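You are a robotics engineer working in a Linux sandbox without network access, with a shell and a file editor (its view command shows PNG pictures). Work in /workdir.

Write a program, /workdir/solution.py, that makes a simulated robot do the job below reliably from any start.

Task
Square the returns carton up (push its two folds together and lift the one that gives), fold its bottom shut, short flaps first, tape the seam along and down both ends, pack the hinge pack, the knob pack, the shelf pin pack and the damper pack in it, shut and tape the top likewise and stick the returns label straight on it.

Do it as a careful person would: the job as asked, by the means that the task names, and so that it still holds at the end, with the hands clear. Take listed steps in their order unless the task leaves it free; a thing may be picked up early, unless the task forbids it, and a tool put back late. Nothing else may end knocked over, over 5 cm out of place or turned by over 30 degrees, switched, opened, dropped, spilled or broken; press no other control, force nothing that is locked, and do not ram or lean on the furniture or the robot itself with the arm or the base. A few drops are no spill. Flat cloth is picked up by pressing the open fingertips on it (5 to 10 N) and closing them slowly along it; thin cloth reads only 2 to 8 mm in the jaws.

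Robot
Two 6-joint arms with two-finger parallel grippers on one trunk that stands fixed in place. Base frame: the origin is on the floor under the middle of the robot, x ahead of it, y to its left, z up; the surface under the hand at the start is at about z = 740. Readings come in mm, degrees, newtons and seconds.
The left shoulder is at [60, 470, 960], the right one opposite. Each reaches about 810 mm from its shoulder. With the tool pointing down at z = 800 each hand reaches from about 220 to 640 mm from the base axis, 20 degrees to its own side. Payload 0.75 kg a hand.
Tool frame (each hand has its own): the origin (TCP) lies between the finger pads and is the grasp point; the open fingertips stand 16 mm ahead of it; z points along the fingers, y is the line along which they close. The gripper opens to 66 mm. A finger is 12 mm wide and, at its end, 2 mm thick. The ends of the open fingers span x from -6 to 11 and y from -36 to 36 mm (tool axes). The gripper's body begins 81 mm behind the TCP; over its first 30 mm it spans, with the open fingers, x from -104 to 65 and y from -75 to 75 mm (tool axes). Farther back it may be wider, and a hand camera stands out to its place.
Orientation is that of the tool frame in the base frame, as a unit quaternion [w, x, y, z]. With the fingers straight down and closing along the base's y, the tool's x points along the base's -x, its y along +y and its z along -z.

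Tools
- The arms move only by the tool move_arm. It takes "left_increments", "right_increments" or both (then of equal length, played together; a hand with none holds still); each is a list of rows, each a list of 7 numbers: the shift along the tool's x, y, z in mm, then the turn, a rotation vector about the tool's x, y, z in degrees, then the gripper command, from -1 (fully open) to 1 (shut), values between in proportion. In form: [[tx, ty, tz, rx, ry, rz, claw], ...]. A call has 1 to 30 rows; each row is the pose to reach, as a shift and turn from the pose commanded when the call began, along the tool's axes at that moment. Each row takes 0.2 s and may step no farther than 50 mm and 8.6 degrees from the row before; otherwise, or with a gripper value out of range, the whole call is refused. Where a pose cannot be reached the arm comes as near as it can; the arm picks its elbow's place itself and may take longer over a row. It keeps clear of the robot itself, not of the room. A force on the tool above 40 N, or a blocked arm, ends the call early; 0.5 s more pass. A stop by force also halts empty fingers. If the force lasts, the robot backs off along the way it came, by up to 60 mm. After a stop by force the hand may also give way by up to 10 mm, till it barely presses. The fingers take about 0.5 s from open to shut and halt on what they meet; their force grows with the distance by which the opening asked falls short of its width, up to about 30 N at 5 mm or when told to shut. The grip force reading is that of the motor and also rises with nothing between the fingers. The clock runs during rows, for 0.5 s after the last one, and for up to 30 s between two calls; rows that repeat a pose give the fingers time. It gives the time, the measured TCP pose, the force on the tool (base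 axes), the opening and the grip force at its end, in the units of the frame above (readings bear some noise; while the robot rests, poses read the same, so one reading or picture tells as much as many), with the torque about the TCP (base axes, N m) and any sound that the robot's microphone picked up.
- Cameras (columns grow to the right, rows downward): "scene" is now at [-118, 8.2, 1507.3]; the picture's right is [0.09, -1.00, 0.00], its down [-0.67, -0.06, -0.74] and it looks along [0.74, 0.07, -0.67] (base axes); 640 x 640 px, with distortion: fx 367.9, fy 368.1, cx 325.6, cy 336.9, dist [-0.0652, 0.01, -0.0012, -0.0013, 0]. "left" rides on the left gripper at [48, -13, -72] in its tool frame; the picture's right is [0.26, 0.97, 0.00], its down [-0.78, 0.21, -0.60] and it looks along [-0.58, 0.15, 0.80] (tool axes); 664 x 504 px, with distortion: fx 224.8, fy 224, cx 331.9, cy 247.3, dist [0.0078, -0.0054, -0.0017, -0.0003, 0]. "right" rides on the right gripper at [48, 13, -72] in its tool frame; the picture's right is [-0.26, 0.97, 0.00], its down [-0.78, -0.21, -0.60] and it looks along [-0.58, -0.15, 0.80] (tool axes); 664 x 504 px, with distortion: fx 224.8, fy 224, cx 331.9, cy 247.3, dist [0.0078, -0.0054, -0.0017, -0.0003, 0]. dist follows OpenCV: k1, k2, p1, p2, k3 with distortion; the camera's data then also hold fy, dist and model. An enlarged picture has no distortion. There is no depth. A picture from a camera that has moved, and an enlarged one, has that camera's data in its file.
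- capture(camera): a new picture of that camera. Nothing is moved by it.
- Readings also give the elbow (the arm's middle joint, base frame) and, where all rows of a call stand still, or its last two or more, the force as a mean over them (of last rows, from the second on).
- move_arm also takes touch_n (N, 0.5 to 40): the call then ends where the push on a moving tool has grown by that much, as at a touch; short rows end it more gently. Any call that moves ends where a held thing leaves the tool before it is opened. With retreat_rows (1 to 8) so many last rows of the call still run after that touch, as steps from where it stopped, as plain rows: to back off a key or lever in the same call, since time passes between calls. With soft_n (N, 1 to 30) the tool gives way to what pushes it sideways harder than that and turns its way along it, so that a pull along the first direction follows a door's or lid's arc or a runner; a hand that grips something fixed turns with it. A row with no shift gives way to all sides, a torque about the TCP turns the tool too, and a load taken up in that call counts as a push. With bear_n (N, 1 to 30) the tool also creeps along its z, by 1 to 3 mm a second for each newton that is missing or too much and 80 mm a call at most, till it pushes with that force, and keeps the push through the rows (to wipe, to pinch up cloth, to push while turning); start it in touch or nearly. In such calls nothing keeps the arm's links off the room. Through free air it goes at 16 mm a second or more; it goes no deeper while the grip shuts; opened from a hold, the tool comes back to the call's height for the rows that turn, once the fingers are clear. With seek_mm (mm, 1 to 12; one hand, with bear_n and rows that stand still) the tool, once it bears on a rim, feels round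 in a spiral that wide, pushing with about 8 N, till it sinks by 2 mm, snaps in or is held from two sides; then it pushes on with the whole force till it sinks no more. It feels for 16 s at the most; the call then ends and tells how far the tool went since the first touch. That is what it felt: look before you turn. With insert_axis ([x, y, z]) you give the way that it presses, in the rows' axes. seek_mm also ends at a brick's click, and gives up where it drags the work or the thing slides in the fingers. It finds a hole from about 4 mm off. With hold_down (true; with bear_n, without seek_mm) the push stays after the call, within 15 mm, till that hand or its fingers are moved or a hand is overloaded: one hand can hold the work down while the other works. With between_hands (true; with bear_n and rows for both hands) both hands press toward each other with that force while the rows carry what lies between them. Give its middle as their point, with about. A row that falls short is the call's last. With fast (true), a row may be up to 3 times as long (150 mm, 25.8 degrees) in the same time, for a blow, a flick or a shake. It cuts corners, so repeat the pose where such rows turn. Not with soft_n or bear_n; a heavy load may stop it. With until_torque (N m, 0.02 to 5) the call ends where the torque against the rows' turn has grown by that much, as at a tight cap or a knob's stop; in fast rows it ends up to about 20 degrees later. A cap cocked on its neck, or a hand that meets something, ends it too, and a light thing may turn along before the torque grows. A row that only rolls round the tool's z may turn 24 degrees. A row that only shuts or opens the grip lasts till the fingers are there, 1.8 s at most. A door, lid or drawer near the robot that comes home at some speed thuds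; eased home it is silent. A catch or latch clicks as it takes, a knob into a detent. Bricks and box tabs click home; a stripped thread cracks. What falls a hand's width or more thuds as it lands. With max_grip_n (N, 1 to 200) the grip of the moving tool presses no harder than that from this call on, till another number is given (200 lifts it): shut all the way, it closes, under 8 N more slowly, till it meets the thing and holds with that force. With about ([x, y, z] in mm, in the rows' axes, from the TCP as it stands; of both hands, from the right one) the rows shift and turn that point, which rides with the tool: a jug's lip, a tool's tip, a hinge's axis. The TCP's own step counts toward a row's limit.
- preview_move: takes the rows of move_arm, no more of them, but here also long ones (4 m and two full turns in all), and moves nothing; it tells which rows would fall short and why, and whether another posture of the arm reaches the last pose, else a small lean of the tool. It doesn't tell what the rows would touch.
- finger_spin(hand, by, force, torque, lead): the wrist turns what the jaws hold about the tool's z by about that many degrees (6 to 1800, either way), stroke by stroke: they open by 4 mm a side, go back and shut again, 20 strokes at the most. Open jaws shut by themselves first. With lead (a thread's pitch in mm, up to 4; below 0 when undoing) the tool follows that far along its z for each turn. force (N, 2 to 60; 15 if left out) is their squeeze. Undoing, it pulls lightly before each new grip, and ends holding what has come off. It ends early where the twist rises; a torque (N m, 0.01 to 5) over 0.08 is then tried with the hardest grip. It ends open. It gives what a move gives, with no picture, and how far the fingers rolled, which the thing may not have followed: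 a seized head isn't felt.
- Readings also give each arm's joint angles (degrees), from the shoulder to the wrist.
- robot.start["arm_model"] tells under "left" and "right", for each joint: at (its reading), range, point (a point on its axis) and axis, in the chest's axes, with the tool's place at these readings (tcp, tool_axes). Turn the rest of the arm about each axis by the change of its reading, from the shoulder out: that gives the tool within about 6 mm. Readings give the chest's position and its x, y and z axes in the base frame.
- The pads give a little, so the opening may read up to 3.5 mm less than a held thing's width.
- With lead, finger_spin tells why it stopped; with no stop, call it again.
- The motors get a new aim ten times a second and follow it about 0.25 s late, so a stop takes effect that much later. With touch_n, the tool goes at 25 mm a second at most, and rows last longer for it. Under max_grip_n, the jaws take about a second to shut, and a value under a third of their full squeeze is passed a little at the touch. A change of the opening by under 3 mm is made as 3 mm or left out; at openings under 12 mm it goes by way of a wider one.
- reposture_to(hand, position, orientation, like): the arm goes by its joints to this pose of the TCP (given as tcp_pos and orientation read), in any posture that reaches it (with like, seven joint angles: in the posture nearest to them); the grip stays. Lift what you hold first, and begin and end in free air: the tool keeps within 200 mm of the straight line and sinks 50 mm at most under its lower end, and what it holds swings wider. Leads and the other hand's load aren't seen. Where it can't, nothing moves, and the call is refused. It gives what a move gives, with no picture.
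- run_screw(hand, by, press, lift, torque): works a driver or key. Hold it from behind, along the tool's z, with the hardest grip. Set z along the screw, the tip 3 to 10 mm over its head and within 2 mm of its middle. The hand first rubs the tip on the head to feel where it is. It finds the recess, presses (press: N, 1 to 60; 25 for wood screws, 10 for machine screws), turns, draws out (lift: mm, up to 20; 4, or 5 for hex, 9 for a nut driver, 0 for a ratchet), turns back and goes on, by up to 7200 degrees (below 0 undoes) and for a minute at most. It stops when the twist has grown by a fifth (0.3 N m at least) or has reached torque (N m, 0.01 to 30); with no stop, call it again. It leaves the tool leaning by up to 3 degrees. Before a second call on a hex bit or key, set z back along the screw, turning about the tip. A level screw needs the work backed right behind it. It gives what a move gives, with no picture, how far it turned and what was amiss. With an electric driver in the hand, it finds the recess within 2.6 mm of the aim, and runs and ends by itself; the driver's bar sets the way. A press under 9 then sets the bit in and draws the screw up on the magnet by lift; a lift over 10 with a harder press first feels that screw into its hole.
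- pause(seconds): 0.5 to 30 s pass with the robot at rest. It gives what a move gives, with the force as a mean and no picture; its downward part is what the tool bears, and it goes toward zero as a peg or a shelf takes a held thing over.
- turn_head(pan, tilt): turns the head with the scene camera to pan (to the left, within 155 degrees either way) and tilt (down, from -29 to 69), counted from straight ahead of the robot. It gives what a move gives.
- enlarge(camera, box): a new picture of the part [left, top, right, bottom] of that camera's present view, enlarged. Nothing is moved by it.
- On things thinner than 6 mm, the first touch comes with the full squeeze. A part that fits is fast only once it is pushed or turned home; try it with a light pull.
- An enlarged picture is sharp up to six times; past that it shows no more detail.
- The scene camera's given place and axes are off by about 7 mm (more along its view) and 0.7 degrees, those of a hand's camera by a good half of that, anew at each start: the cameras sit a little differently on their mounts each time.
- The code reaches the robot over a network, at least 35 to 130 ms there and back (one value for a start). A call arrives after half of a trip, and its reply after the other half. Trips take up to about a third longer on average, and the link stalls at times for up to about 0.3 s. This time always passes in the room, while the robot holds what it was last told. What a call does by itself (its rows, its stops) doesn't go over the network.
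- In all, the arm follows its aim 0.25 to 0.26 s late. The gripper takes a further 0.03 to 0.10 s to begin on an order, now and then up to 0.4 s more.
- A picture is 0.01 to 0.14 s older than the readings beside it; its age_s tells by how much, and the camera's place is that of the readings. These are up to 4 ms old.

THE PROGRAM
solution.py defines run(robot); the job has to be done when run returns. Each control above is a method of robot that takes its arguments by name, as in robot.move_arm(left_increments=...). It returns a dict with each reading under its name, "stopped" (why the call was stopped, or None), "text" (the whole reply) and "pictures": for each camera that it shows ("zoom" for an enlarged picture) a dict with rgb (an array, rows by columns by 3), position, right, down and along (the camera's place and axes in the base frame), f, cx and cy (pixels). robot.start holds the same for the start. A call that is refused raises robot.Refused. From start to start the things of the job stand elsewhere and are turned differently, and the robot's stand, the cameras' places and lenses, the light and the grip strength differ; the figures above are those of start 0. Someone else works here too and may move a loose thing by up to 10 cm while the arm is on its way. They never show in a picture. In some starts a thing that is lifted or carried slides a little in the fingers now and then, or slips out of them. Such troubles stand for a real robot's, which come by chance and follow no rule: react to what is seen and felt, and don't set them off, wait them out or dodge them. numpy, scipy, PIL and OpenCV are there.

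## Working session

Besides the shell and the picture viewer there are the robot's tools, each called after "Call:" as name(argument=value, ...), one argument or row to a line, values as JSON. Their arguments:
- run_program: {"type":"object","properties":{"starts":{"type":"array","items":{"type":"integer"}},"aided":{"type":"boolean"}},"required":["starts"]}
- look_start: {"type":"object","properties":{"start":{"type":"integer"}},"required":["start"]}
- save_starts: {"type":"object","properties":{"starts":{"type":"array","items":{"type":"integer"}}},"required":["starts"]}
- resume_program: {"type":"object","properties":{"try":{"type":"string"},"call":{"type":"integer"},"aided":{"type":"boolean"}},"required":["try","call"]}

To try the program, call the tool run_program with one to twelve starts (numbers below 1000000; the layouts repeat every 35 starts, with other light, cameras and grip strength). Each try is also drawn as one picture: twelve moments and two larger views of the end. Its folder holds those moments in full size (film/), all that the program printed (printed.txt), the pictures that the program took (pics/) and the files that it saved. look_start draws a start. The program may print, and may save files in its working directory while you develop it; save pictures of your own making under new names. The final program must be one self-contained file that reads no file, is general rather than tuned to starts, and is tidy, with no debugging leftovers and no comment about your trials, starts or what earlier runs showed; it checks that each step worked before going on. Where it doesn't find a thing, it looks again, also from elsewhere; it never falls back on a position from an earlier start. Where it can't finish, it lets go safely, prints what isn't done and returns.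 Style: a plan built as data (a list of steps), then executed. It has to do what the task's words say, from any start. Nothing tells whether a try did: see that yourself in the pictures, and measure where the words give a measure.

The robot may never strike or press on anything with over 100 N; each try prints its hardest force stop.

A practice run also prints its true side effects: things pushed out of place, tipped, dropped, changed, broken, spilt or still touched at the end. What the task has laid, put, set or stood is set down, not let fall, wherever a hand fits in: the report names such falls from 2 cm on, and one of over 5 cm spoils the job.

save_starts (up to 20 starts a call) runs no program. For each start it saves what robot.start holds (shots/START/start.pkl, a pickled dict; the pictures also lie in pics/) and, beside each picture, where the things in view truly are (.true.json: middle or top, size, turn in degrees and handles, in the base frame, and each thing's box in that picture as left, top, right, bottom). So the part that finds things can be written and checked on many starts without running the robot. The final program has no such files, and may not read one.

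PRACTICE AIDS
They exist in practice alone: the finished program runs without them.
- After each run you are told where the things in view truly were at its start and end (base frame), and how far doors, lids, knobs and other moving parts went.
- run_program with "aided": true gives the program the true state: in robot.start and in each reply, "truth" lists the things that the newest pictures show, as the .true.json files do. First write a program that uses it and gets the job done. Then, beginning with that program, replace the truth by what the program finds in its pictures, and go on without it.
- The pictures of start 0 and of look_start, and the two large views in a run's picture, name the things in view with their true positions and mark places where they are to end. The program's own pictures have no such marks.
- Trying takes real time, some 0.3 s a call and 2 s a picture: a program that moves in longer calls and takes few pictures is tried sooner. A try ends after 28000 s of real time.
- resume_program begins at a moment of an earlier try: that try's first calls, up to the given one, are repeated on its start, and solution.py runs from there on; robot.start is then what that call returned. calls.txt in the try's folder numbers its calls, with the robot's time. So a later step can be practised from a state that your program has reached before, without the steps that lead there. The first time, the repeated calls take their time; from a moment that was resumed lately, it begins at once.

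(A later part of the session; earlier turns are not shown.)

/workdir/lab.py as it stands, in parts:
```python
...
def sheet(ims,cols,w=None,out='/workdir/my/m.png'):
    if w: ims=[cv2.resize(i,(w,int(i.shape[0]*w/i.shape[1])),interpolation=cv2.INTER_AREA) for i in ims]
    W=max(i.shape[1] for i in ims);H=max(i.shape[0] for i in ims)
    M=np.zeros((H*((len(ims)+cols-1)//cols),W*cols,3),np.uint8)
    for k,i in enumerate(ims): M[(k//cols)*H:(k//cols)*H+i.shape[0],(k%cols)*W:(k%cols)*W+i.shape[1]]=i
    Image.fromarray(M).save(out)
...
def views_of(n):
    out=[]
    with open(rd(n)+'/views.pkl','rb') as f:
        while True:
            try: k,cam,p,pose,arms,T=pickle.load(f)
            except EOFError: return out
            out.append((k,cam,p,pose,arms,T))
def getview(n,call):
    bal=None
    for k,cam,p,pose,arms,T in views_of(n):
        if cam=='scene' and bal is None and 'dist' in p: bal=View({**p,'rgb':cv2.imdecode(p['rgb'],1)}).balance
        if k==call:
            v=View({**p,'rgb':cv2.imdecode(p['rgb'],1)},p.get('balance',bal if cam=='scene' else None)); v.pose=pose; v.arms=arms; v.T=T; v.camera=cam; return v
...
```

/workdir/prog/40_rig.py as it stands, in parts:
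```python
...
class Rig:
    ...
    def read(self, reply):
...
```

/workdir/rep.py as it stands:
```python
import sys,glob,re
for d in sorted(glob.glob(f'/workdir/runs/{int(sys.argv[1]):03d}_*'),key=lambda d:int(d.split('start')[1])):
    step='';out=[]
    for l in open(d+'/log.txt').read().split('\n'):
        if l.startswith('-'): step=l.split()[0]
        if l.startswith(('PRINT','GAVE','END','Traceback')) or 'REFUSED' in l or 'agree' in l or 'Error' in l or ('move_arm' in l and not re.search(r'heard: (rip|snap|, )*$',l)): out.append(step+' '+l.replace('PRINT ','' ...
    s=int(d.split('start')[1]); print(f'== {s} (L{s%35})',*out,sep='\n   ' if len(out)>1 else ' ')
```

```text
truly, at the start (base frame, mm): returns carton middle [487.0, -149.0, 742.0], turned -87.0 degrees; hinge pack middle [317.0, 81.0, 759.0], turned -83.0 degrees; returns carton inside top [443.0, -151.0, 828.0], turned -87.0 degrees; knob pack middle [522.0, 242.0, 758.0], turned -86.0 degrees; shelf pin pack middle [512.0, 63.0, 755.0], turned -154.0 degrees; damper pack middle [398.0, 224.0, 756.0], turned -142.0 degrees; returns label middle [632.0, 89.0, 815.0], turned -78.0 degrees; returns carton left bottom flap middle [396.0, -118.0, 749.0], turned to 0.0 degrees (shut 90.0, open 0.0); returns carton front bottom flap middle [393.0, -153.0, 742.0], turned to 0.0 degrees (shut 90.0, open 0.0); returns carton left wall middle [485.0, -114.0, 749.0], turned to 2.0 degrees (shut 90.0, open 0.0); returns carton back bottom flap middle [401.0, -323.0, 752.0], turned to 0.0 degrees (shut 90.0, open 0.0); label feeder middle [657.0, 94.0, 777.0], turned -78.0 degrees; returns carton left top flap middle [575.0, -110.0, 749.0], turned to 0.0 degrees (shut 90.0, open 0.0); returns carton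 back wall middle [495.0, -318.0, 752.0], turned to 178.0 degrees (shut 90.0, open 0.0); returns carton front top flap middle [581.0, -145.0, 742.0], turned to 0.0 degrees (shut 90.0, open 0.0); returns carton back top flap middle [589.0, -314.0, 752.0], turned to 0.0 degrees (shut 90.0, open 0.0)
truly, at the end (base frame, mm): returns carton middle [491.0, -41.0, 792.0], turned -92.0 degrees; hinge pack middle [401.0, 5.0, 766.0], turned 88.0 degrees; shelf pin pack middle [405.0, -4.0, 800.0], turned 88.0 degrees; damper pack middle [403.0, -94.0, 799.0], turned 88.0 degrees; returns label middle [632.0, 89.0, 815.0], turned -78.0 degrees; red tape gun middle [469.0, -577.0, 769.0], turned 10.0 degrees; returns carton right top flap middle [399.0, -162.0, 882.0], turned to -0.0 degrees (shut 90.0, open 0.0); returns carton right wall middle [399.0, -162.0, 792.0], turned to 87.7 degrees (shut 90.0, open 0.0)
truly, parts that move: returns carton left bottom flap turns from 90 (shut) to 0 (open) degrees: 0 at the start, 0 to 103.4 on the way, 89.8 at the end; returns carton front bottom flap turns from 90 (shut) to 0 (open) degrees: 0 at the start, -1.5 to 90.3 on the way, 90.1 at the end; returns carton left wall turns from 90 (shut) to 0 (open) degrees: 2 at the start, 2 to 118.1 on the way, 87.7 at the end; returns carton back bottom flap turns from 90 (shut) to 0 (open) degrees: 0 at the start, -1.5 to 90.3 on the way, 90.1 at the end; returns carton left top flap turns from 90 (shut) to 0 (open) degrees: 0 at the start, 0 to 12.1 on the way, 1.4 at the end; returns carton back wall turns from 90 (shut) to 0 (open) degrees: 178 at the start, 61.9 to 178 on the way, 92.3 at the end; returns carton front top flap turns from 90 (shut) to 0 (open) degrees: 0 at the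 start, 0 to 3.1 on the way, 0.1 at the end; returns carton back top flap turns from 90 (shut) to 0 (open) degrees: 0 at the start, -1.8 to 2.4 on the way, -0.2 at the end
make room for the carton: the hinge pack has been moved
pack the shelf pin pack: a move ended early (stopped in row 5 (left hand): the force on the tool passed its limit at 40 N (the readings are from after the stop); the commanded pose is now the measured one)
pack the damper pack: the damper pack is not to be seen in the carton
pack the damper pack: there is no way to move the damper pack aside
pack the damper pack: there is no way to move the damper pack aside
pack the damper pack: there is no way to move the damper pack aside

start 10: the program ran to its end; ended at 1107 s after 486 calls; force stops 0; side effects: none; picture: runs/061_start10/film.png
truly, at the start (base frame, mm): returns carton middle [428.0, -266.0, 742.0], turned -92.0 degrees; hinge pack middle [339.0, 67.0, 759.0], turned 68.0 degrees; returns carton inside top [383.0, -264.0, 828.0], turned -92.0 degrees; knob pack middle [457.0, 52.0, 758.0], turned -38.0 degrees; shelf pin pack middle [464.0, -65.0, 755.0], turned -96.0 degrees; damper pack middle [366.0, 195.0, 756.0], turned -137.0 degrees; returns label middle [586.0, 58.0, 815.0], turned -106.0 degrees; returns carton back wall middle [421.0, -436.0, 752.0], turned to 178.0 degrees (shut 90.0, open 0.0); returns carton back bottom flap middle [327.0, -432.0, 752.0], turned to 0.0 degrees (shut 90.0, open 0.0); returns carton back top flap middle [515.0, -439.0, 752.0], turned to 0.0 degrees (shut 90.0, open 0.0); returns carton left wall middle [429.0, -231.0, 749.0], turned to 2.0 degrees (shut 90.0, open 0.0); label feeder middle [611.0, 51.0, 777.0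], turned -106.0 degrees; returns carton front bottom flap middle [334.0, -262.0, 742.0], turned to 0.0 degrees (shut 90.0, open 0.0); returns carton front top flap middle [522.0, -269.0, 742.0], turned to 0.0 degrees (shut 90.0, open 0.0); returns carton left bottom flap middle [339.0, -227.0, 749.0], turned to 0.0 degrees (shut 90.0, open 0.0); returns carton left top flap middle [519.0, -234.0, 749.0], turned to 0.0 degrees (shut 90.0, open 0.0)
truly, at the end (base frame, mm): returns carton middle [527.0, -34.0, 792.0], turned -102.0 degrees; shelf pin pack middle [446.0, 18.0, 800.0], turned -102.0 degrees; damper pack middle [428.0, -75.0, 799.0], turned 78.0 degrees; returns label middle [596.0, 55.0, 829.0], turned -106.0 degrees; returns carton right top flap middle [417.0, -138.0, 882.0], turned to 1.5 degrees (shut 90.0, open 0.0); red tape gun middle [468.0, -674.0, 769.0], turned 12.0 degrees
truly, parts that move: returns carton back wall turns from 90 (shut) to 0 (open) degrees: 178 at the start, 59.9 to 178 on the way, 92.3 at the end; returns carton back bottom flap turns from 90 (shut) to 0 (open) degrees: 0 at the start, -1.5 to 90.3 on the way, 90 at the end; returns carton back top flap turns from 90 (shut) to 0 (open) degrees: 0 at the start, -2 to 3.6 on the way, 0.2 at the end; returns carton left wall turns from 90 (shut) to 0 (open) degrees: 2 at the start, 2 to 120.1 on the way, 87.7 at the end; returns carton front bottom flap turns from 90 (shut) to 0 (open) degrees: 0 at the start, -1.5 to 90.3 on the way, 90 at the end; returns carton front top flap turns from 90 (shut) to 0 (open) degrees: 0 at the start, 0 to 6.8 on the way, 3.5 at the end; returns carton left bottom flap turns from 90 (shut) to 0 (open) degrees: 0 at the start, 0 to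 106.7 on the way, 89.7 at the end; returns carton left top flap turns from 90 (shut) to 0 (open) degrees: 0 at the start, 0 to 2.1 on the way, 1.5 at the end
fold the short flaps of the bottom in: a short flap still stands up
fold the short flaps of the bottom in: a short flap still stands up
fold the short flaps of the bottom in: a short flap still stands up
fold the short flaps of the top in: a move ended early (stopped in row 11 (left hand): the arm was blocked (hand on something outside); the commanded pose is now the measured one)
fold the short flaps of the top in: a move ended early (stopped in row 10 (left hand): the arm was blocked (hand on something outside); the commanded pose is now the measured one)
fold the short flaps of the top in: a move ended early (stopped in row 9 (left hand): the arm was blocked (hand on something outside); the commanded pose is now the measured one)
fold the short flaps of the top in: a move ended early (stopped in row 9 (left hand): the arm was blocked (hand on something outside); the commanded pose is now the measured one)

start 11: the program ran to its end; ended at 1166 s after 517 calls; force stops 0; side effects: none; picture: runs/061_start11/film.png
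truly, at the start (base frame, mm): returns carton middle [379.0, -227.0, 742.0], turned -64.0 degrees; hinge pack middle [405.0, 9.0, 759.0], turned -138.0 degrees; returns carton inside top [338.0, -246.0, 828.0], turned -64.0 degrees; knob pack middle [401.0, 157.0, 758.0], turned -152.0 degrees; shelf pin pack middle [516.0, -5.0, 755.0], turned -99.0 degrees; damper pack middle [578.0, -131.0, 756.0], turned -52.0 degrees; returns label middle [598.0, 37.0, 815.0], turned -89.0 degrees; returns carton back wall middle [453.0, -380.0, 752.0], turned to 178.0 degrees (shut 90.0, open 0.0); returns carton back top flap middle [537.0, -339.0, 752.0], turned to 0.0 degrees (shut 90.0, open 0.0); returns carton back bottom flap middle [369.0, -421.0, 752.0], turned to 0.0 degrees (shut 90.0, open 0.0); returns carton front top flap middle [463.0, -186.0, 742.0], turned to 0.0 degrees (shut 90.0, open 0.0); returns carton left wall middle [363.0, -195.0, 749.0], turned to 2.0 degrees (shut 90.0, open 0.0); returns carton left top flap middle [444.0, -156.0, 749.0], turned to 0.0 degrees (shut 90.0, open 0.0); returns carton front bottom flap middle [294.0, -268.0, 742.0], turned to 0.0 degrees (shut 90.0, open 0.0); returns carton left bottom flap middle [282.0, -235.0, 749.0], turned to 0.0 degrees (shut 90.0, open 0.0); red tape gun middle [474.0, -676.0, 769.0], turned 10.0 degrees
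truly, at the end (base frame, mm): returns carton middle [443.0, -60.0, 792.0], turned -34.0 degrees; returns label middle [377.0, -170.0, 845.0], turned -123.0 degrees; returns carton back top flap middle [375.0, -172.0, 843.0], turned to 90.2 degrees (shut 90.0, open 0.0); returns carton right top flap middle [461.0, -180.0, 839.0], turned to 90.0 degrees (shut 90.0, open 0.0); red tape gun middle [468.0, -671.0, 769.0], turned 14.0 degrees; returns carton back wall middle [351.0, -208.0, 792.0], turned to 92.3 degrees (shut 90.0, open 0.0); returns carton right wall middle [498.0, -203.0, 792.0], turned to 87.7 degrees (shut 90.0, open 0.0)
truly, parts that move: returns carton back wall turns from 90 (shut) to 0 (open) degrees: 178 at the start, 61.8 to 178 on the way, 92.3 at the end; returns carton back top flap turns from 90 (shut) to 0 (open) degrees: 0 at the start, -1.7 to 90.3 on the way, 90.2 at the end; returns carton back bottom flap turns from 90 (shut) to 0 (open) degrees: 0 at the start, -1 to 90.3 on the way, 90 at the end; returns carton front top flap turns from 90 (shut) to 0 (open) degrees: 0 at the start, 0 to 90.3 on the way, 90.2 at the end; returns carton left wall turns from 90 (shut) to 0 (open) degrees: 2 at the start, 2 to 118.2 on the way, 87.7 at the end; returns carton left top flap turns from 90 (shut) to 0 (open) degrees: 0 at the start, 0 to 104.6 on the way, 90 at the end; returns carton front bottom flap turns from 90 (shut) to 0 (open) degrees: 0 at the start, -0.4 to 90.3 on the way, 90 at the end; returns carton left bottom flap turns from 90 (shut) to 0 (open) degrees: 0 at the start, 0 to 104.6 on the way, 89.7 at the end

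start 12: the program ran to its end; ended at 1066 s after 477 calls; force stops 0; side effects: none; picture: runs/061_start12/film.png
truly, at the start (base frame, mm): returns carton middle [400.0, -165.0, 742.0], turned -90.0 degrees; hinge pack middle [295.0, 40.0, 759.0], turned -91.0 degrees; returns carton inside top [355.0, -165.0, 828.0], turned -90.0 degrees; knob pack middle [351.0, 221.0, 758.0], turned 0.0 degrees; shelf pin pack middle [591.0, -42.0, 755.0], turned 61.0 degrees; damper pack middle [476.0, 210.0, 756.0], turned 116.0 degrees; returns label middle [545.0, 80.0, 815.0], turned -90.0 degrees; returns carton left wall middle [400.0, -130.0, 749.0], turned to 2.0 degrees (shut 90.0, open 0.0); returns carton left bottom flap middle [310.0, -130.0, 749.0], turned to 0.0 degrees (shut 90.0, open 0.0); returns carton front bottom flap middle [306.0, -165.0, 742.0], turned to 0.0 degrees (shut 90.0, open 0.0); returns carton left top flap middle [490.0, -130.0, 749.0], turned to 0.0 degrees (shut 90.0, open 0.0); returns carton front top flap middle [494.0, -165.0, 742.0], turned to 0.0 degrees (shut 90.0, open 0.0); returns carton back wall middle [400.0, -335.0, 752.0], turned to 178.0 degrees (shut 90.0, open 0.0); label feeder middle [571.0, 80.0, 777.0], turned -90.0 degrees; returns carton back bottom flap middle [306.0, -335.0, 752.0], turned to 0.0 degrees (shut 90.0, open 0.0); returns carton back top flap middle [494.0, -335.0, 752.0], turned to 0.0 degrees (shut 90.0, open 0.0)
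truly, at the end (base frame, mm): returns carton middle [446.0, -70.0, 792.0], turned -36.0 degrees; returns label middle [372.0, -176.0, 845.0], turned -124.0 degrees; red tape gun middle [428.0, -629.0, 769.0], turned 8.0 degrees; returns carton back top flap middle [374.0, -179.0, 843.0], turned to 90.2 degrees (shut 90.0, open 0.0); returns carton right top flap middle [460.0, -190.0, 839.0], turned to 90.0 degrees (shut 90.0, open 0.0); returns carton back wall middle [349.0, -214.0, 792.0], turned to 92.3 degrees (shut 90.0, open 0.0); returns carton right wall middle [496.0, -214.0, 792.0], turned to 87.7 degrees (shut 90.0, open 0.0)
truly, parts that move: returns carton left wall turns from 90 (shut) to 0 (open) degrees: 2 at the start, 2 to 120.2 on the way, 87.7 at the end; returns carton left bottom flap turns from 90 (shut) to 0 (open) degrees: 0 at the start, 0 to 105 on the way, 89.7 at the end; returns carton front bottom flap turns from 90 (shut) to 0 (open) degrees: 0 at the start, -0.5 to 90.3 on the way, 90 at the end; returns carton left top flap turns from 90 (shut) to 0 (open) degrees: 0 at the start, 0 to 104 on the way, 89.9 at the end; returns carton front top flap turns from 90 (shut) to 0 (open) degrees: 0 at the start, 0 to 90.3 on the way, 90.2 at the end; returns carton back wall turns from 90 (shut) to 0 (open) degrees: 178 at the start, 59.8 to 178 on the way, 92.3 at the end; returns carton back bottom flap turns from 90 (shut) to 0 (open) degrees: 0 at the start, -0.1 to 90.3 on the way, 90 at the end; returns carton back top flap turns from 90 (shut) to 0 (open) degrees: 0 at the start, -1.8 to 90.3 on the way, 90.2 at the end

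start 14: the program ran to its end; ended at 1032 s after 455 calls; force stops 0; side effects: none; picture: runs/061_start14/film.png
truly, at the start (base frame, mm): returns carton middle [400.0, -115.0, 742.0], turned -90.0 degrees; hinge pack middle [270.0, 161.0, 759.0], turned -75.0 degrees; returns carton inside top [355.0, -115.0, 828.0], turned -90.0 degrees; knob pack middle [466.0, 259.0, 758.0], turned 76.0 degrees; shelf pin pack middle [359.0, 46.0, 755.0], turned 170.0 degrees; damper pack middle [374.0, 211.0, 756.0], turned -47.0 degrees; returns label middle [545.0, 130.0, 815.0], turned -90.0 degrees; returns carton left bottom flap middle [310.0, -80.0, 749.0], turned to 0.0 degrees (shut 90.0, open 0.0); label feeder middle [571.0, 130.0, 777.0], turned -90.0 degrees; returns carton front bottom flap middle [306.0, -115.0, 742.0], turned to 0.0 degrees (shut 90.0, open 0.0); returns carton left wall middle [400.0, -80.0, 749.0], turned to 2.0 degrees (shut 90.0, open 0.0); returns carton back bottom flap middle [306.0, -285.0, 752.0], turned to 0.0 degrees (shut 90.0, open 0.0); returns carton back wall middle [400.0, -285.0, 752.0], turned to 178.0 degrees (shut 90.0, open 0.0); returns carton left top flap middle [490.0, -80.0, 749.0], turned to 0.0 degrees (shut 90.0, open 0.0); returns carton front top flap middle [494.0, -115.0, 742.0], turned to 0.0 degrees (shut 90.0, open 0.0); returns carton back top flap middle [494.0, -285.0, 752.0], turned to 0.0 degrees (shut 90.0, open 0.0)
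truly, at the end (base frame, mm): returns carton middle [441.0, -71.0, 792.0], turned -35.0 degrees; returns label middle [371.0, -181.0, 845.0], turned -124.0 degrees; red tape gun middle [417.0, -577.0, 769.0], turned 11.0 degrees; returns carton back top flap middle [372.0, -182.0, 843.0], turned to 90.2 degrees (shut 90.0, open 0.0); returns carton right top flap middle [458.0, -190.0, 839.0], turned to 89.9 degrees (shut 90.0, open 0.0); returns carton back wall middle [348.0, -218.0, 792.0], turned to 92.3 degrees (shut 90.0, open 0.0); returns carton right wall middle [495.0, -214.0, 792.0], turned to 87.7 degrees (shut 90.0, open 0.0)
truly, parts that move: returns carton left bottom flap turns from 90 (shut) to 0 (open) degrees: 0 at the start, 0 to 104.7 on the way, 89.7 at the end; returns carton front bottom flap turns from 90 (shut) to 0 (open) degrees: 0 at the start, -1.1 to 90.3 on the way, 90 at the end; returns carton left wall turns from 90 (shut) to 0 (open) degrees: 2 at the start, 2 to 118.8 on the way, 87.7 at the end; returns carton back bottom flap turns from 90 (shut) to 0 (open) degrees: 0 at the start, -0.8 to 90.3 on the way, 90 at the end; returns carton back wall turns from 90 (shut) to 0 (open) degrees: 178 at the start, 61.2 to 178 on the way, 92.3 at the end; returns carton left top flap turns from 90 (shut) to 0 (open) degrees: 0 at the start, 0 to 104.4 on the way, 89.9 at the end; returns carton front top flap turns from 90 (shut) to 0 (open) degrees: 0 at the start, 0 to 90.3 on the way, 90.2 at the end; returns carton back top flap turns from 90 (shut) to 0 (open) degrees: 0 at the start, -2.1 to 90.3 on the way, 90.2 at the end

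start 19: the program ran to its end; ended at 724 s after 344 calls; force stops 0; side effects: none; picture: runs/061_start19/film.png
truly, at the start (base frame, mm): returns carton middle [382.0, -173.0, 742.0], turned -90.0 degrees; hinge pack middle [307.0, 34.0, 759.0], turned -55.0 degrees; returns carton inside top [337.0, -173.0, 828.0], turned -90.0 degrees; knob pack middle [241.0, 256.0, 758.0], turned 154.0 degrees; shelf pin pack middle [231.0, 162.0, 755.0], turned 65.0 degrees; damper pack middle [399.0, 33.0, 756.0], turned -100.0 degrees; returns label middle [495.0, 80.0, 815.0], turned -90.0 degrees; label feeder middle [521.0, 80.0, 777.0], turned -90.0 degrees; returns carton left wall middle [382.0, -138.0, 749.0], turned to 2.0 degrees (shut 90.0, open 0.0); returns carton left bottom flap middle [292.0, -138.0, 749.0], turned to 0.0 degrees (shut 90.0, open 0.0); returns carton front bottom flap middle [288.0, -173.0, 742.0], turned to 0.0 degrees (shut 90.0, open 0.0); returns carton back wall middle [383.0, -343.0, 752.0], turned to 178.0 degrees (shut 90.0, open 0.0); returns carton back bottom flap middle [289.0, -343.0, 752.0], turned to 0.0 degrees (shut 90.0, open 0.0); returns carton left top flap middle [471.0, -137.0, 749.0], turned to 0.0 degrees (shut 90.0, open 0.0); returns carton front top flap middle [476.0, -172.0, 742.0], turned to 0.0 degrees (shut 90.0, open 0.0); returns carton back top flap middle [477.0, -342.0, 752.0], turned to 0.0 degrees (shut 90.0, open 0.0)
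truly, at the end (base frame, mm): returns carton middle [433.0, -57.0, 792.0], turned -90.0 degrees; hinge pack middle [346.0, -16.0, 766.0], turned -89.0 degrees; knob pack middle [343.0, -118.0, 765.0], turned -90.0 degrees; shelf pin pack middle [231.0, 162.0, 755.0], turned 65.0 degrees; damper pack middle [405.0, 304.0, 756.0], turned 89.0 degrees; returns label middle [496.0, 89.0, 815.0], turned -102.0 degrees; returns carton right top flap middle [346.0, -182.0, 882.0], turned to 0.0 degrees (shut 90.0, open 0.0); red tape gun middle [369.0, -621.0, 769.0], turned 12.0 degrees; returns carton right wall middle [346.0, -182.0, 792.0], turned to 87.7 degrees (shut 90.0, open 0.0)
truly, parts that move: returns carton left wall turns from 90 (shut) to 0 (open) degrees: 2 at the start, 2 to 118.6 on the way, 87.7 at the end; returns carton left bottom flap turns from 90 (shut) to 0 (open) degrees: 0 at the start, 0 to 109 on the way, 89.9 at the end; returns carton front bottom flap turns from 90 (shut) to 0 (open) degrees: 0 at the start, -1 to 90.3 on the way, 90.2 at the end; returns carton back wall turns from 90 (shut) to 0 (open) degrees: 178 at the start, 61.4 to 178 on the way, 92.3 at the end; returns carton back bottom flap turns from 90 (shut) to 0 (open) degrees: 0 at the start, -0.9 to 90.3 on the way, 90.2 at the end; returns carton left top flap turns from 90 (shut) to 0 (open) degrees: 0 at the start, 0 to 0 on the way, -0 at the end; returns carton front top flap turns from 90 (shut) to 0 (open) degrees: 0 at the start, 0 to 4.7 on the way, 1 at the end; returns carton back top flap turns from 90 (shut) to 0 (open) degrees: 0 at the start, -1.7 to 2.3 on the way, 0.1 at the end
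pack the shelf pin pack: a move ended early (left hand out of reach, approached as far as the arm can)
pack the shelf pin pack: a move ended early (left hand out of reach, approached as far as the arm can)
pack the shelf pin pack: a move ended early (left hand out of reach, approached as far as the arm can)
pack the shelf pin pack: a move ended early (left hand out of reach, approached as far as the arm can)
```

```bash
cd /workdir; python3 rep.py 61
```

```text
== 1 (L1)
   -22 #421 move_arm: heard: thud stopped in row 23 (right hand): the held thing left the tool; the commanded pose is now the measured on
   -22 tape the top: a move ended early (stopped in row 23 (right hand): the held thing left the tool; the commanded pose is now the meas
   -24 END #531 t1154
== 2 (L2)
   -18 #355 move_arm: stopped in row 10 (left hand): the held thing left the tool; the commanded pose is now the measured one
   -18 fold the far long flap of the top over them: a move ended early (stopped in row 10 (left hand): the held thing left the tool; the 
   -18 #382 agree 0.66
   -18 fold the far long flap of the top over them: the carton has been moved
   -18 fold the far long flap of the top over them: the left hand cannot work at [285.  41. 879.]
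   -18 fold the far long flap of the top over them: the left hand cannot work at [283.  40. 879.]
   -18 GAVE UP
== 3 (L3) -24 END #502 t1138
== 5 (L5)
   -13 #318 move_arm: stopped in row 5 (left hand): the held thing left the tool; the commanded pose is now the measured one
   -13 pack the hinge pack: a move ended early (stopped in row 5 (left hand): the held thing left the tool; the commanded pose is now the
   -13 #337 move_arm: stopped in row 5 (left hand): the held thing left the tool; the commanded pose is now the measured one
   -13 pack the hinge pack: a move ended early (stopped in row 5 (left hand): the held thing left the tool; the commanded pose is now the
   -13 #357 move_arm: stopped in row 6 (left hand): the held thing left the tool; the commanded pose is now the measured one
   -13 pack the hinge pack: a move ended early (stopped in row 6 (left hand): the held thing left the tool; the commanded pose is now the
   -22 tape the top: the right hand cannot work at [ 587. -718.  763.]
   -24 END #622 t1335
== 6 (L6)
   -1 make room for the carton: the shelf pin pack has been moved
   -1 make room for the carton: packs still lie in the way
   -1 make room for the carton: packs still lie in the way
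   -1 make room for the carton: packs still lie in the way
   -1 GAVE UP
== 7 (L7)
   -2 draw the flat carton within reach: the flat carton does not come along
   -2 draw the flat carton within reach: the flat carton does not come along
   -2 draw the flat carton within reach: the flat carton does not come along
   -2 draw the flat carton within reach: the flat carton does not come along
   -2 GAVE UP
== 8 (L8)
   -1 make room for the carton: the hinge pack has been moved
   -15 #292 move_arm: stopped in row 5 (left hand): the force on the tool passed its limit at 40 N (the readings are from after the stop)
   -15 pack the shelf pin pack: a move ended early (stopped in row 5 (left hand): the force on the tool passed its limit at 40 N (the rea
   -16 pack the damper pack: the damper pack is not to be seen in the carton
   -16 pack the damper pack: there is no way to move the damper pack aside
   -16 pack the damper pack: there is no way to move the damper pack aside
   -16 pack the damper pack: there is no way to move the damper pack aside
   -16 GAVE UP
== 10 (L10)
   -5 fold the short flaps of the bottom in: a short flap still stands up
   -5 fold the short flaps of the bottom in: a short flap still stands up
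   -5 fold the short flaps of the bottom in: a short flap still stands up
   -17 #418 move_arm: stopped in row 11 (left hand): the arm was blocked (hand on something outside); the commanded pose is now the measu
   -17 fold the short flaps of the top in: a move ended early (stopped in row 11 (left hand): the arm was blocked (hand on something outs
   -17 #437 move_arm: stopped in row 10 (left hand): the arm was blocked (hand on something outside); the commanded pose is now the measu
   -17 fold the short flaps of the top in: a move ended early (stopped in row 10 (left hand): the arm was blocked (hand on something outs
   -17 #457 move_arm: stopped in row 9 (left hand): the arm was blocked (hand on something outside); the commanded pose is now the measur
   -17 fold the short flaps of the top in: a move ended early (stopped in row 9 (left hand): the arm was blocked (hand on something outsi
   -17 #476 move_arm: stopped in row 9 (left hand): the arm was blocked (hand on something outside); the commanded pose is now the measur
   -17 fold the short flaps of the top in: a move ended early (stopped in row 9 (left hand): the arm was blocked (hand on something outsi
   -17 GAVE UP
== 11 (L11) -24 END #517 t1166
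== 12 (L12) -24 END #477 t1066
== 14 (L14) -24 END #455 t1032
== 19 (L19)
   -15 #285 move_arm: left hand out of reach, approached as far as the arm can: row 4 (row 4: the arm would meet the robot's body; short 
   -15 pack the shelf pin pack: a move ended early (left hand out of reach, approached as far as the arm can)
   -15 #301 move_arm: left hand out of reach, approached as far as the arm can: row 3 (row 3: the arm would meet the robot's body; short 
   -15 pack the shelf pin pack: a move ended early (left hand out of reach, approached as far as the arm can)
   -15 #317 move_arm: left hand out of reach, approached as far as the arm can: row 3 (row 3: the arm would meet the robot's body; short 
   -15 pack the shelf pin pack: a move ended early (left hand out of reach, approached as far as the arm can)
   -15 #333 move_arm: left hand out of reach, approached as far as the arm can: row 3 (row 3: the arm would meet the robot's body; short 
   -15 pack the shelf pin pack: a move ended early (left hand out of reach, approached as far as the arm can)
   -15 GAVE UP
```

```bash
cd /workdir; cat > /tmp/l2.py <<'E'
exec(open('/workdir/lab.py').read())
ims=[]
for s in (1,3,5,11,12,14):
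    R=(61,s); ks=[k for k,*_ in views_of(R)]
    ims.append(getview(R,ks[-2]).rgb)
sheet(ims,3,420)
E
python3 /tmp/l2.py; for s in 1 3 12; do echo == $s; grep -e '~' -e hold runs/061_start$s/log.txt | tail -22 | sed 's/rip/r/g; s/ *~//' | cut -c1-90 | grep -v hold | awk '{print $1,$5,$7,$9,$10,$11,$12,$13}' | paste -sd'|' ; done
```

```text
== 1
412 -135,5,27 Fz-6 -7.7 w21.8 r  |413 -136,5,3 Fz-4 -9.4 w21.8 r  |414 -138,5,-1 Fz-5 -8.4 w21.8   |415 -138,4,-1 Fz-5 -7.4 w22.1   |416 -139,4,-0 Fz-4 -7.8 w22.1 snap  |454 136,-2,7 Fz-3 9.4 w22.1 r  |455 136,-3,36 Fz-7 6.8 w22.6 r  |461 105,7,62 Fz9 -0.7 w21.8 r  |462 71,0,62 Fz5 1.1 w21.8 r  |463 33,1,64 Fz4 1.7 w21.8 r  |467 -15,-1,64 Fz4 1.4 w21.8 r  |468 -61,4,64 Fz5 2.2 w21.8 r  |469 -107,3,64 Fz4 2.5 w21.8 r, r |475 -137,6,30 Fz-4 -9.5 w21.8 r  |476 -137,8,10 Fz-2 -8.4 w21.8 r  |477 -137,6,5 Fz-5 -8.0 w21.8   |478 -138,6,3 Fz-6 -8.4 w21.8   |479 -140,6,2 Fz-3 -8.4 w21.8 snap  
== 3
240 -135,4,27 Fz-4 -7.7 w22.0 r  |241 -135,1,-10 Fz0 -6.4 w22.0 r  |242 -135,3,-18 Fz-5 -5.9 w22.3   |243 -135,1,-15 Fz-5 -7.1 w22.3 snap  |424 135,1,5 Fz-5 8.4 w22.1 r  |425 136,-3,40 Fz-7 6.0 w22.7 r  |431 107,5,61 Fz11 -0.3 w21.8 r  |432 72,1,63 Fz5 1.0 w21.8 r  |433 31,1,62 Fz4 1.4 w21.8 r  |438 -16,-1,62 Fz3 1.4 w21.8 r  |439 -59,1,63 Fz4 1.6 w22.0 r  |440 -109,5,64 Fz5 1.9 w22.0 r, r |446 -136,4,29 Fz-6 -9.1 w22.0 r  |447 -137,2,7 Fz-1 -7.5 w22.0 r  |448 -139,3,2 Fz-4 -7.4 w22.0   |449 -137,4,0 Fz-6 -7.2 w22.1   |450 -138,4,-1 Fz-4 -7.7 w22.1 snap  
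== 12
215 -136,5,29 Fz-4 -7.8 w21.8 r  |216 -136,-2,-4 Fz-2 -7.9 w21.8 r  |217 -135,-2,-10 Fz-5 -7.4 w21.8   |218 -134,1,-10 Fz-4 -7.4 w22.2   |219 -138,-1,-10 Fz-3 -6.9 w22.2 snap  |396 137,-3,7 Fz-5 7.7 w22.6 r  |397 137,-3,45 Fz-8 5.9 w23.8 r  |403 105,1,64 Fz7 0.4 w21.8 r  |404 68,-4,64 Fz6 1.8 w21.8 r  |405 32,-2,65 Fz6 1.2 w21.8 r  |409 -19,-5,64 Fz6 1.0 w21.8 r  |410 -63,0,63 Fz6 2.4 w21.8 r  |411 -112,-1,65 Fz4 2.4 w21.8 r, r |417 -137,2,30 Fz-6 -8.1 w21.8 r  |418 -136,0,5 Fz-5 -10.1 w21.8 r  |419 -137,1,-0 Fz-6 -8.5 w21.8   |420 -139,2,2 Fz-4 -7.8 w21.8   |421 -138,1,1 Fz-5 -7.0 w21.8 snap  
```

View /workdir/my/m.png

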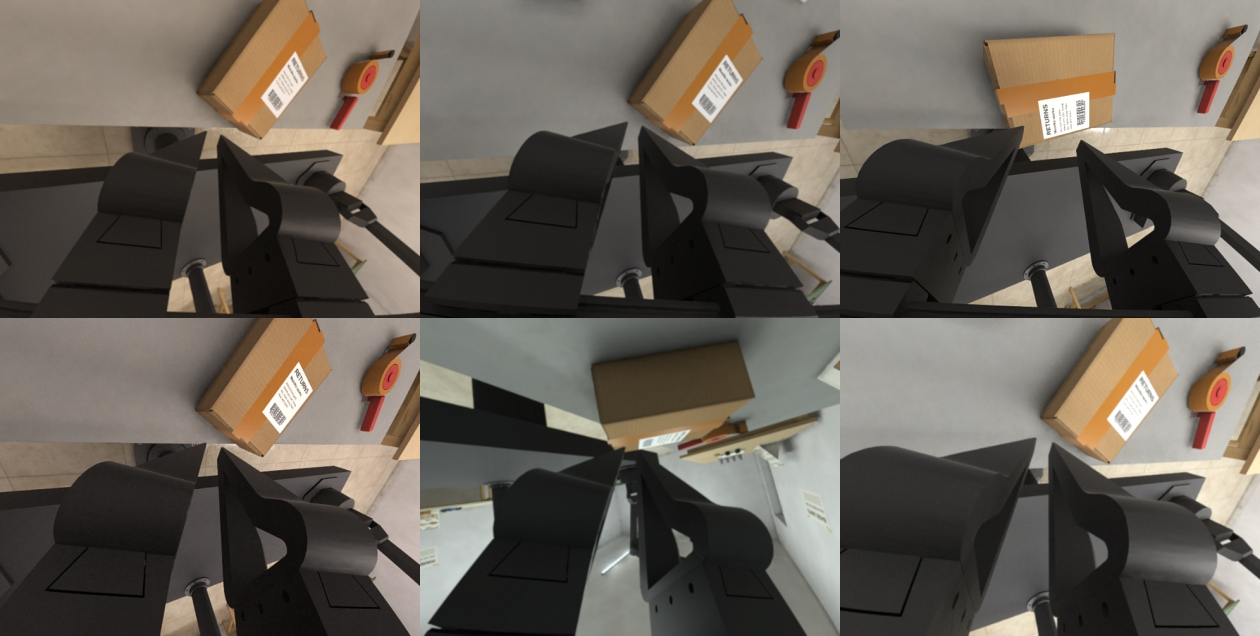

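```bash
cd /workdir && ls && wc -l prog/* && cat build.py && cat ed.py
```

```text
a1.py
a2.py
a3.py
a4.py
a5.py
a6.py
a7.py
a8.py
build.py
dev
dry.py
ed.py
kin.py
lab.py
last.sh
mk.py
mont.py
my
old
pick_views.py
pics
prog
rep.py
runs
shots
solution.py
src
start0
tools.py
  143 prog/00_geometry.py
  164 prog/10_arm.py
  209 prog/20_vision.py
  111 prog/30_things.py
  240 prog/40_rig.py
  180 prog/50_job.py
  224 prog/60_carry.py
  277 prog/70_carton.py
  263 prog/80_tape.py
   83 prog/90_plan.py
 1894 total
"""build.py            -> final solution
   [U=until] build.py EXP [RUN[:start] MARK] -> development solution"""
import sys,glob,base64,zlib,pickletools,os
src='\n\n'.join(open(f).read() for f in sorted(glob.glob('/workdir/prog/*.py')))
if len(sys.argv)>1:
    state=None
    if len(sys.argv)>2:
        r=sys.argv[2].split(':'); d=glob.glob(f'/workdir/runs/{int(r[0]):03d}_start'+(r[1] if len(r)>1 else '*'))[0]
        raw=open(f'{d}/mark_{sys.argv[3]}.pkl','rb').read(); state=base64.b64encode(zlib.compress(raw))
        print('try',d.split('/')[-1],'call',next(a for o,a,_ in pickletools.genops(raw) if o.name.startswith('BININT')))
    src+=open('/workdir/dev/harness.py').read()+f'\nSTATE={state!r}\nUNTIL={os.environ.get("U",99)}\n'+''.join(open(f'/workdir/dev/{e}.py').read() for e in sys.argv[1].split('+'))
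compile(src,'solution.py','exec')
open(os.environ.get('OUT','/workdir/solution.py'),'w').write(src)
def sub(f,a,b,n=1):
    import glob
    f=glob.glob(f'/workdir/prog/{f}*')[0] if not f.endswith('.py') else '/workdir/'+f
    s=open(f).read(); assert a in s,(f,a); assert n!=1 or s.count(a)==1,('many',f,a); open(f,'w').write(s.replace(a,b))
def between(f,a,z,b):
    """replaces from a up to (not including) z"""
    import glob
    f=glob.glob(f'/workdir/prog/{f}*')[0] if not f.endswith('.py') else '/workdir/'+f
    s=open(f).read(); i=s.index(a); j=s.index(z,i+1) if z else len(s); open(f,'w').write(s[:i]+b+s[j:])
```

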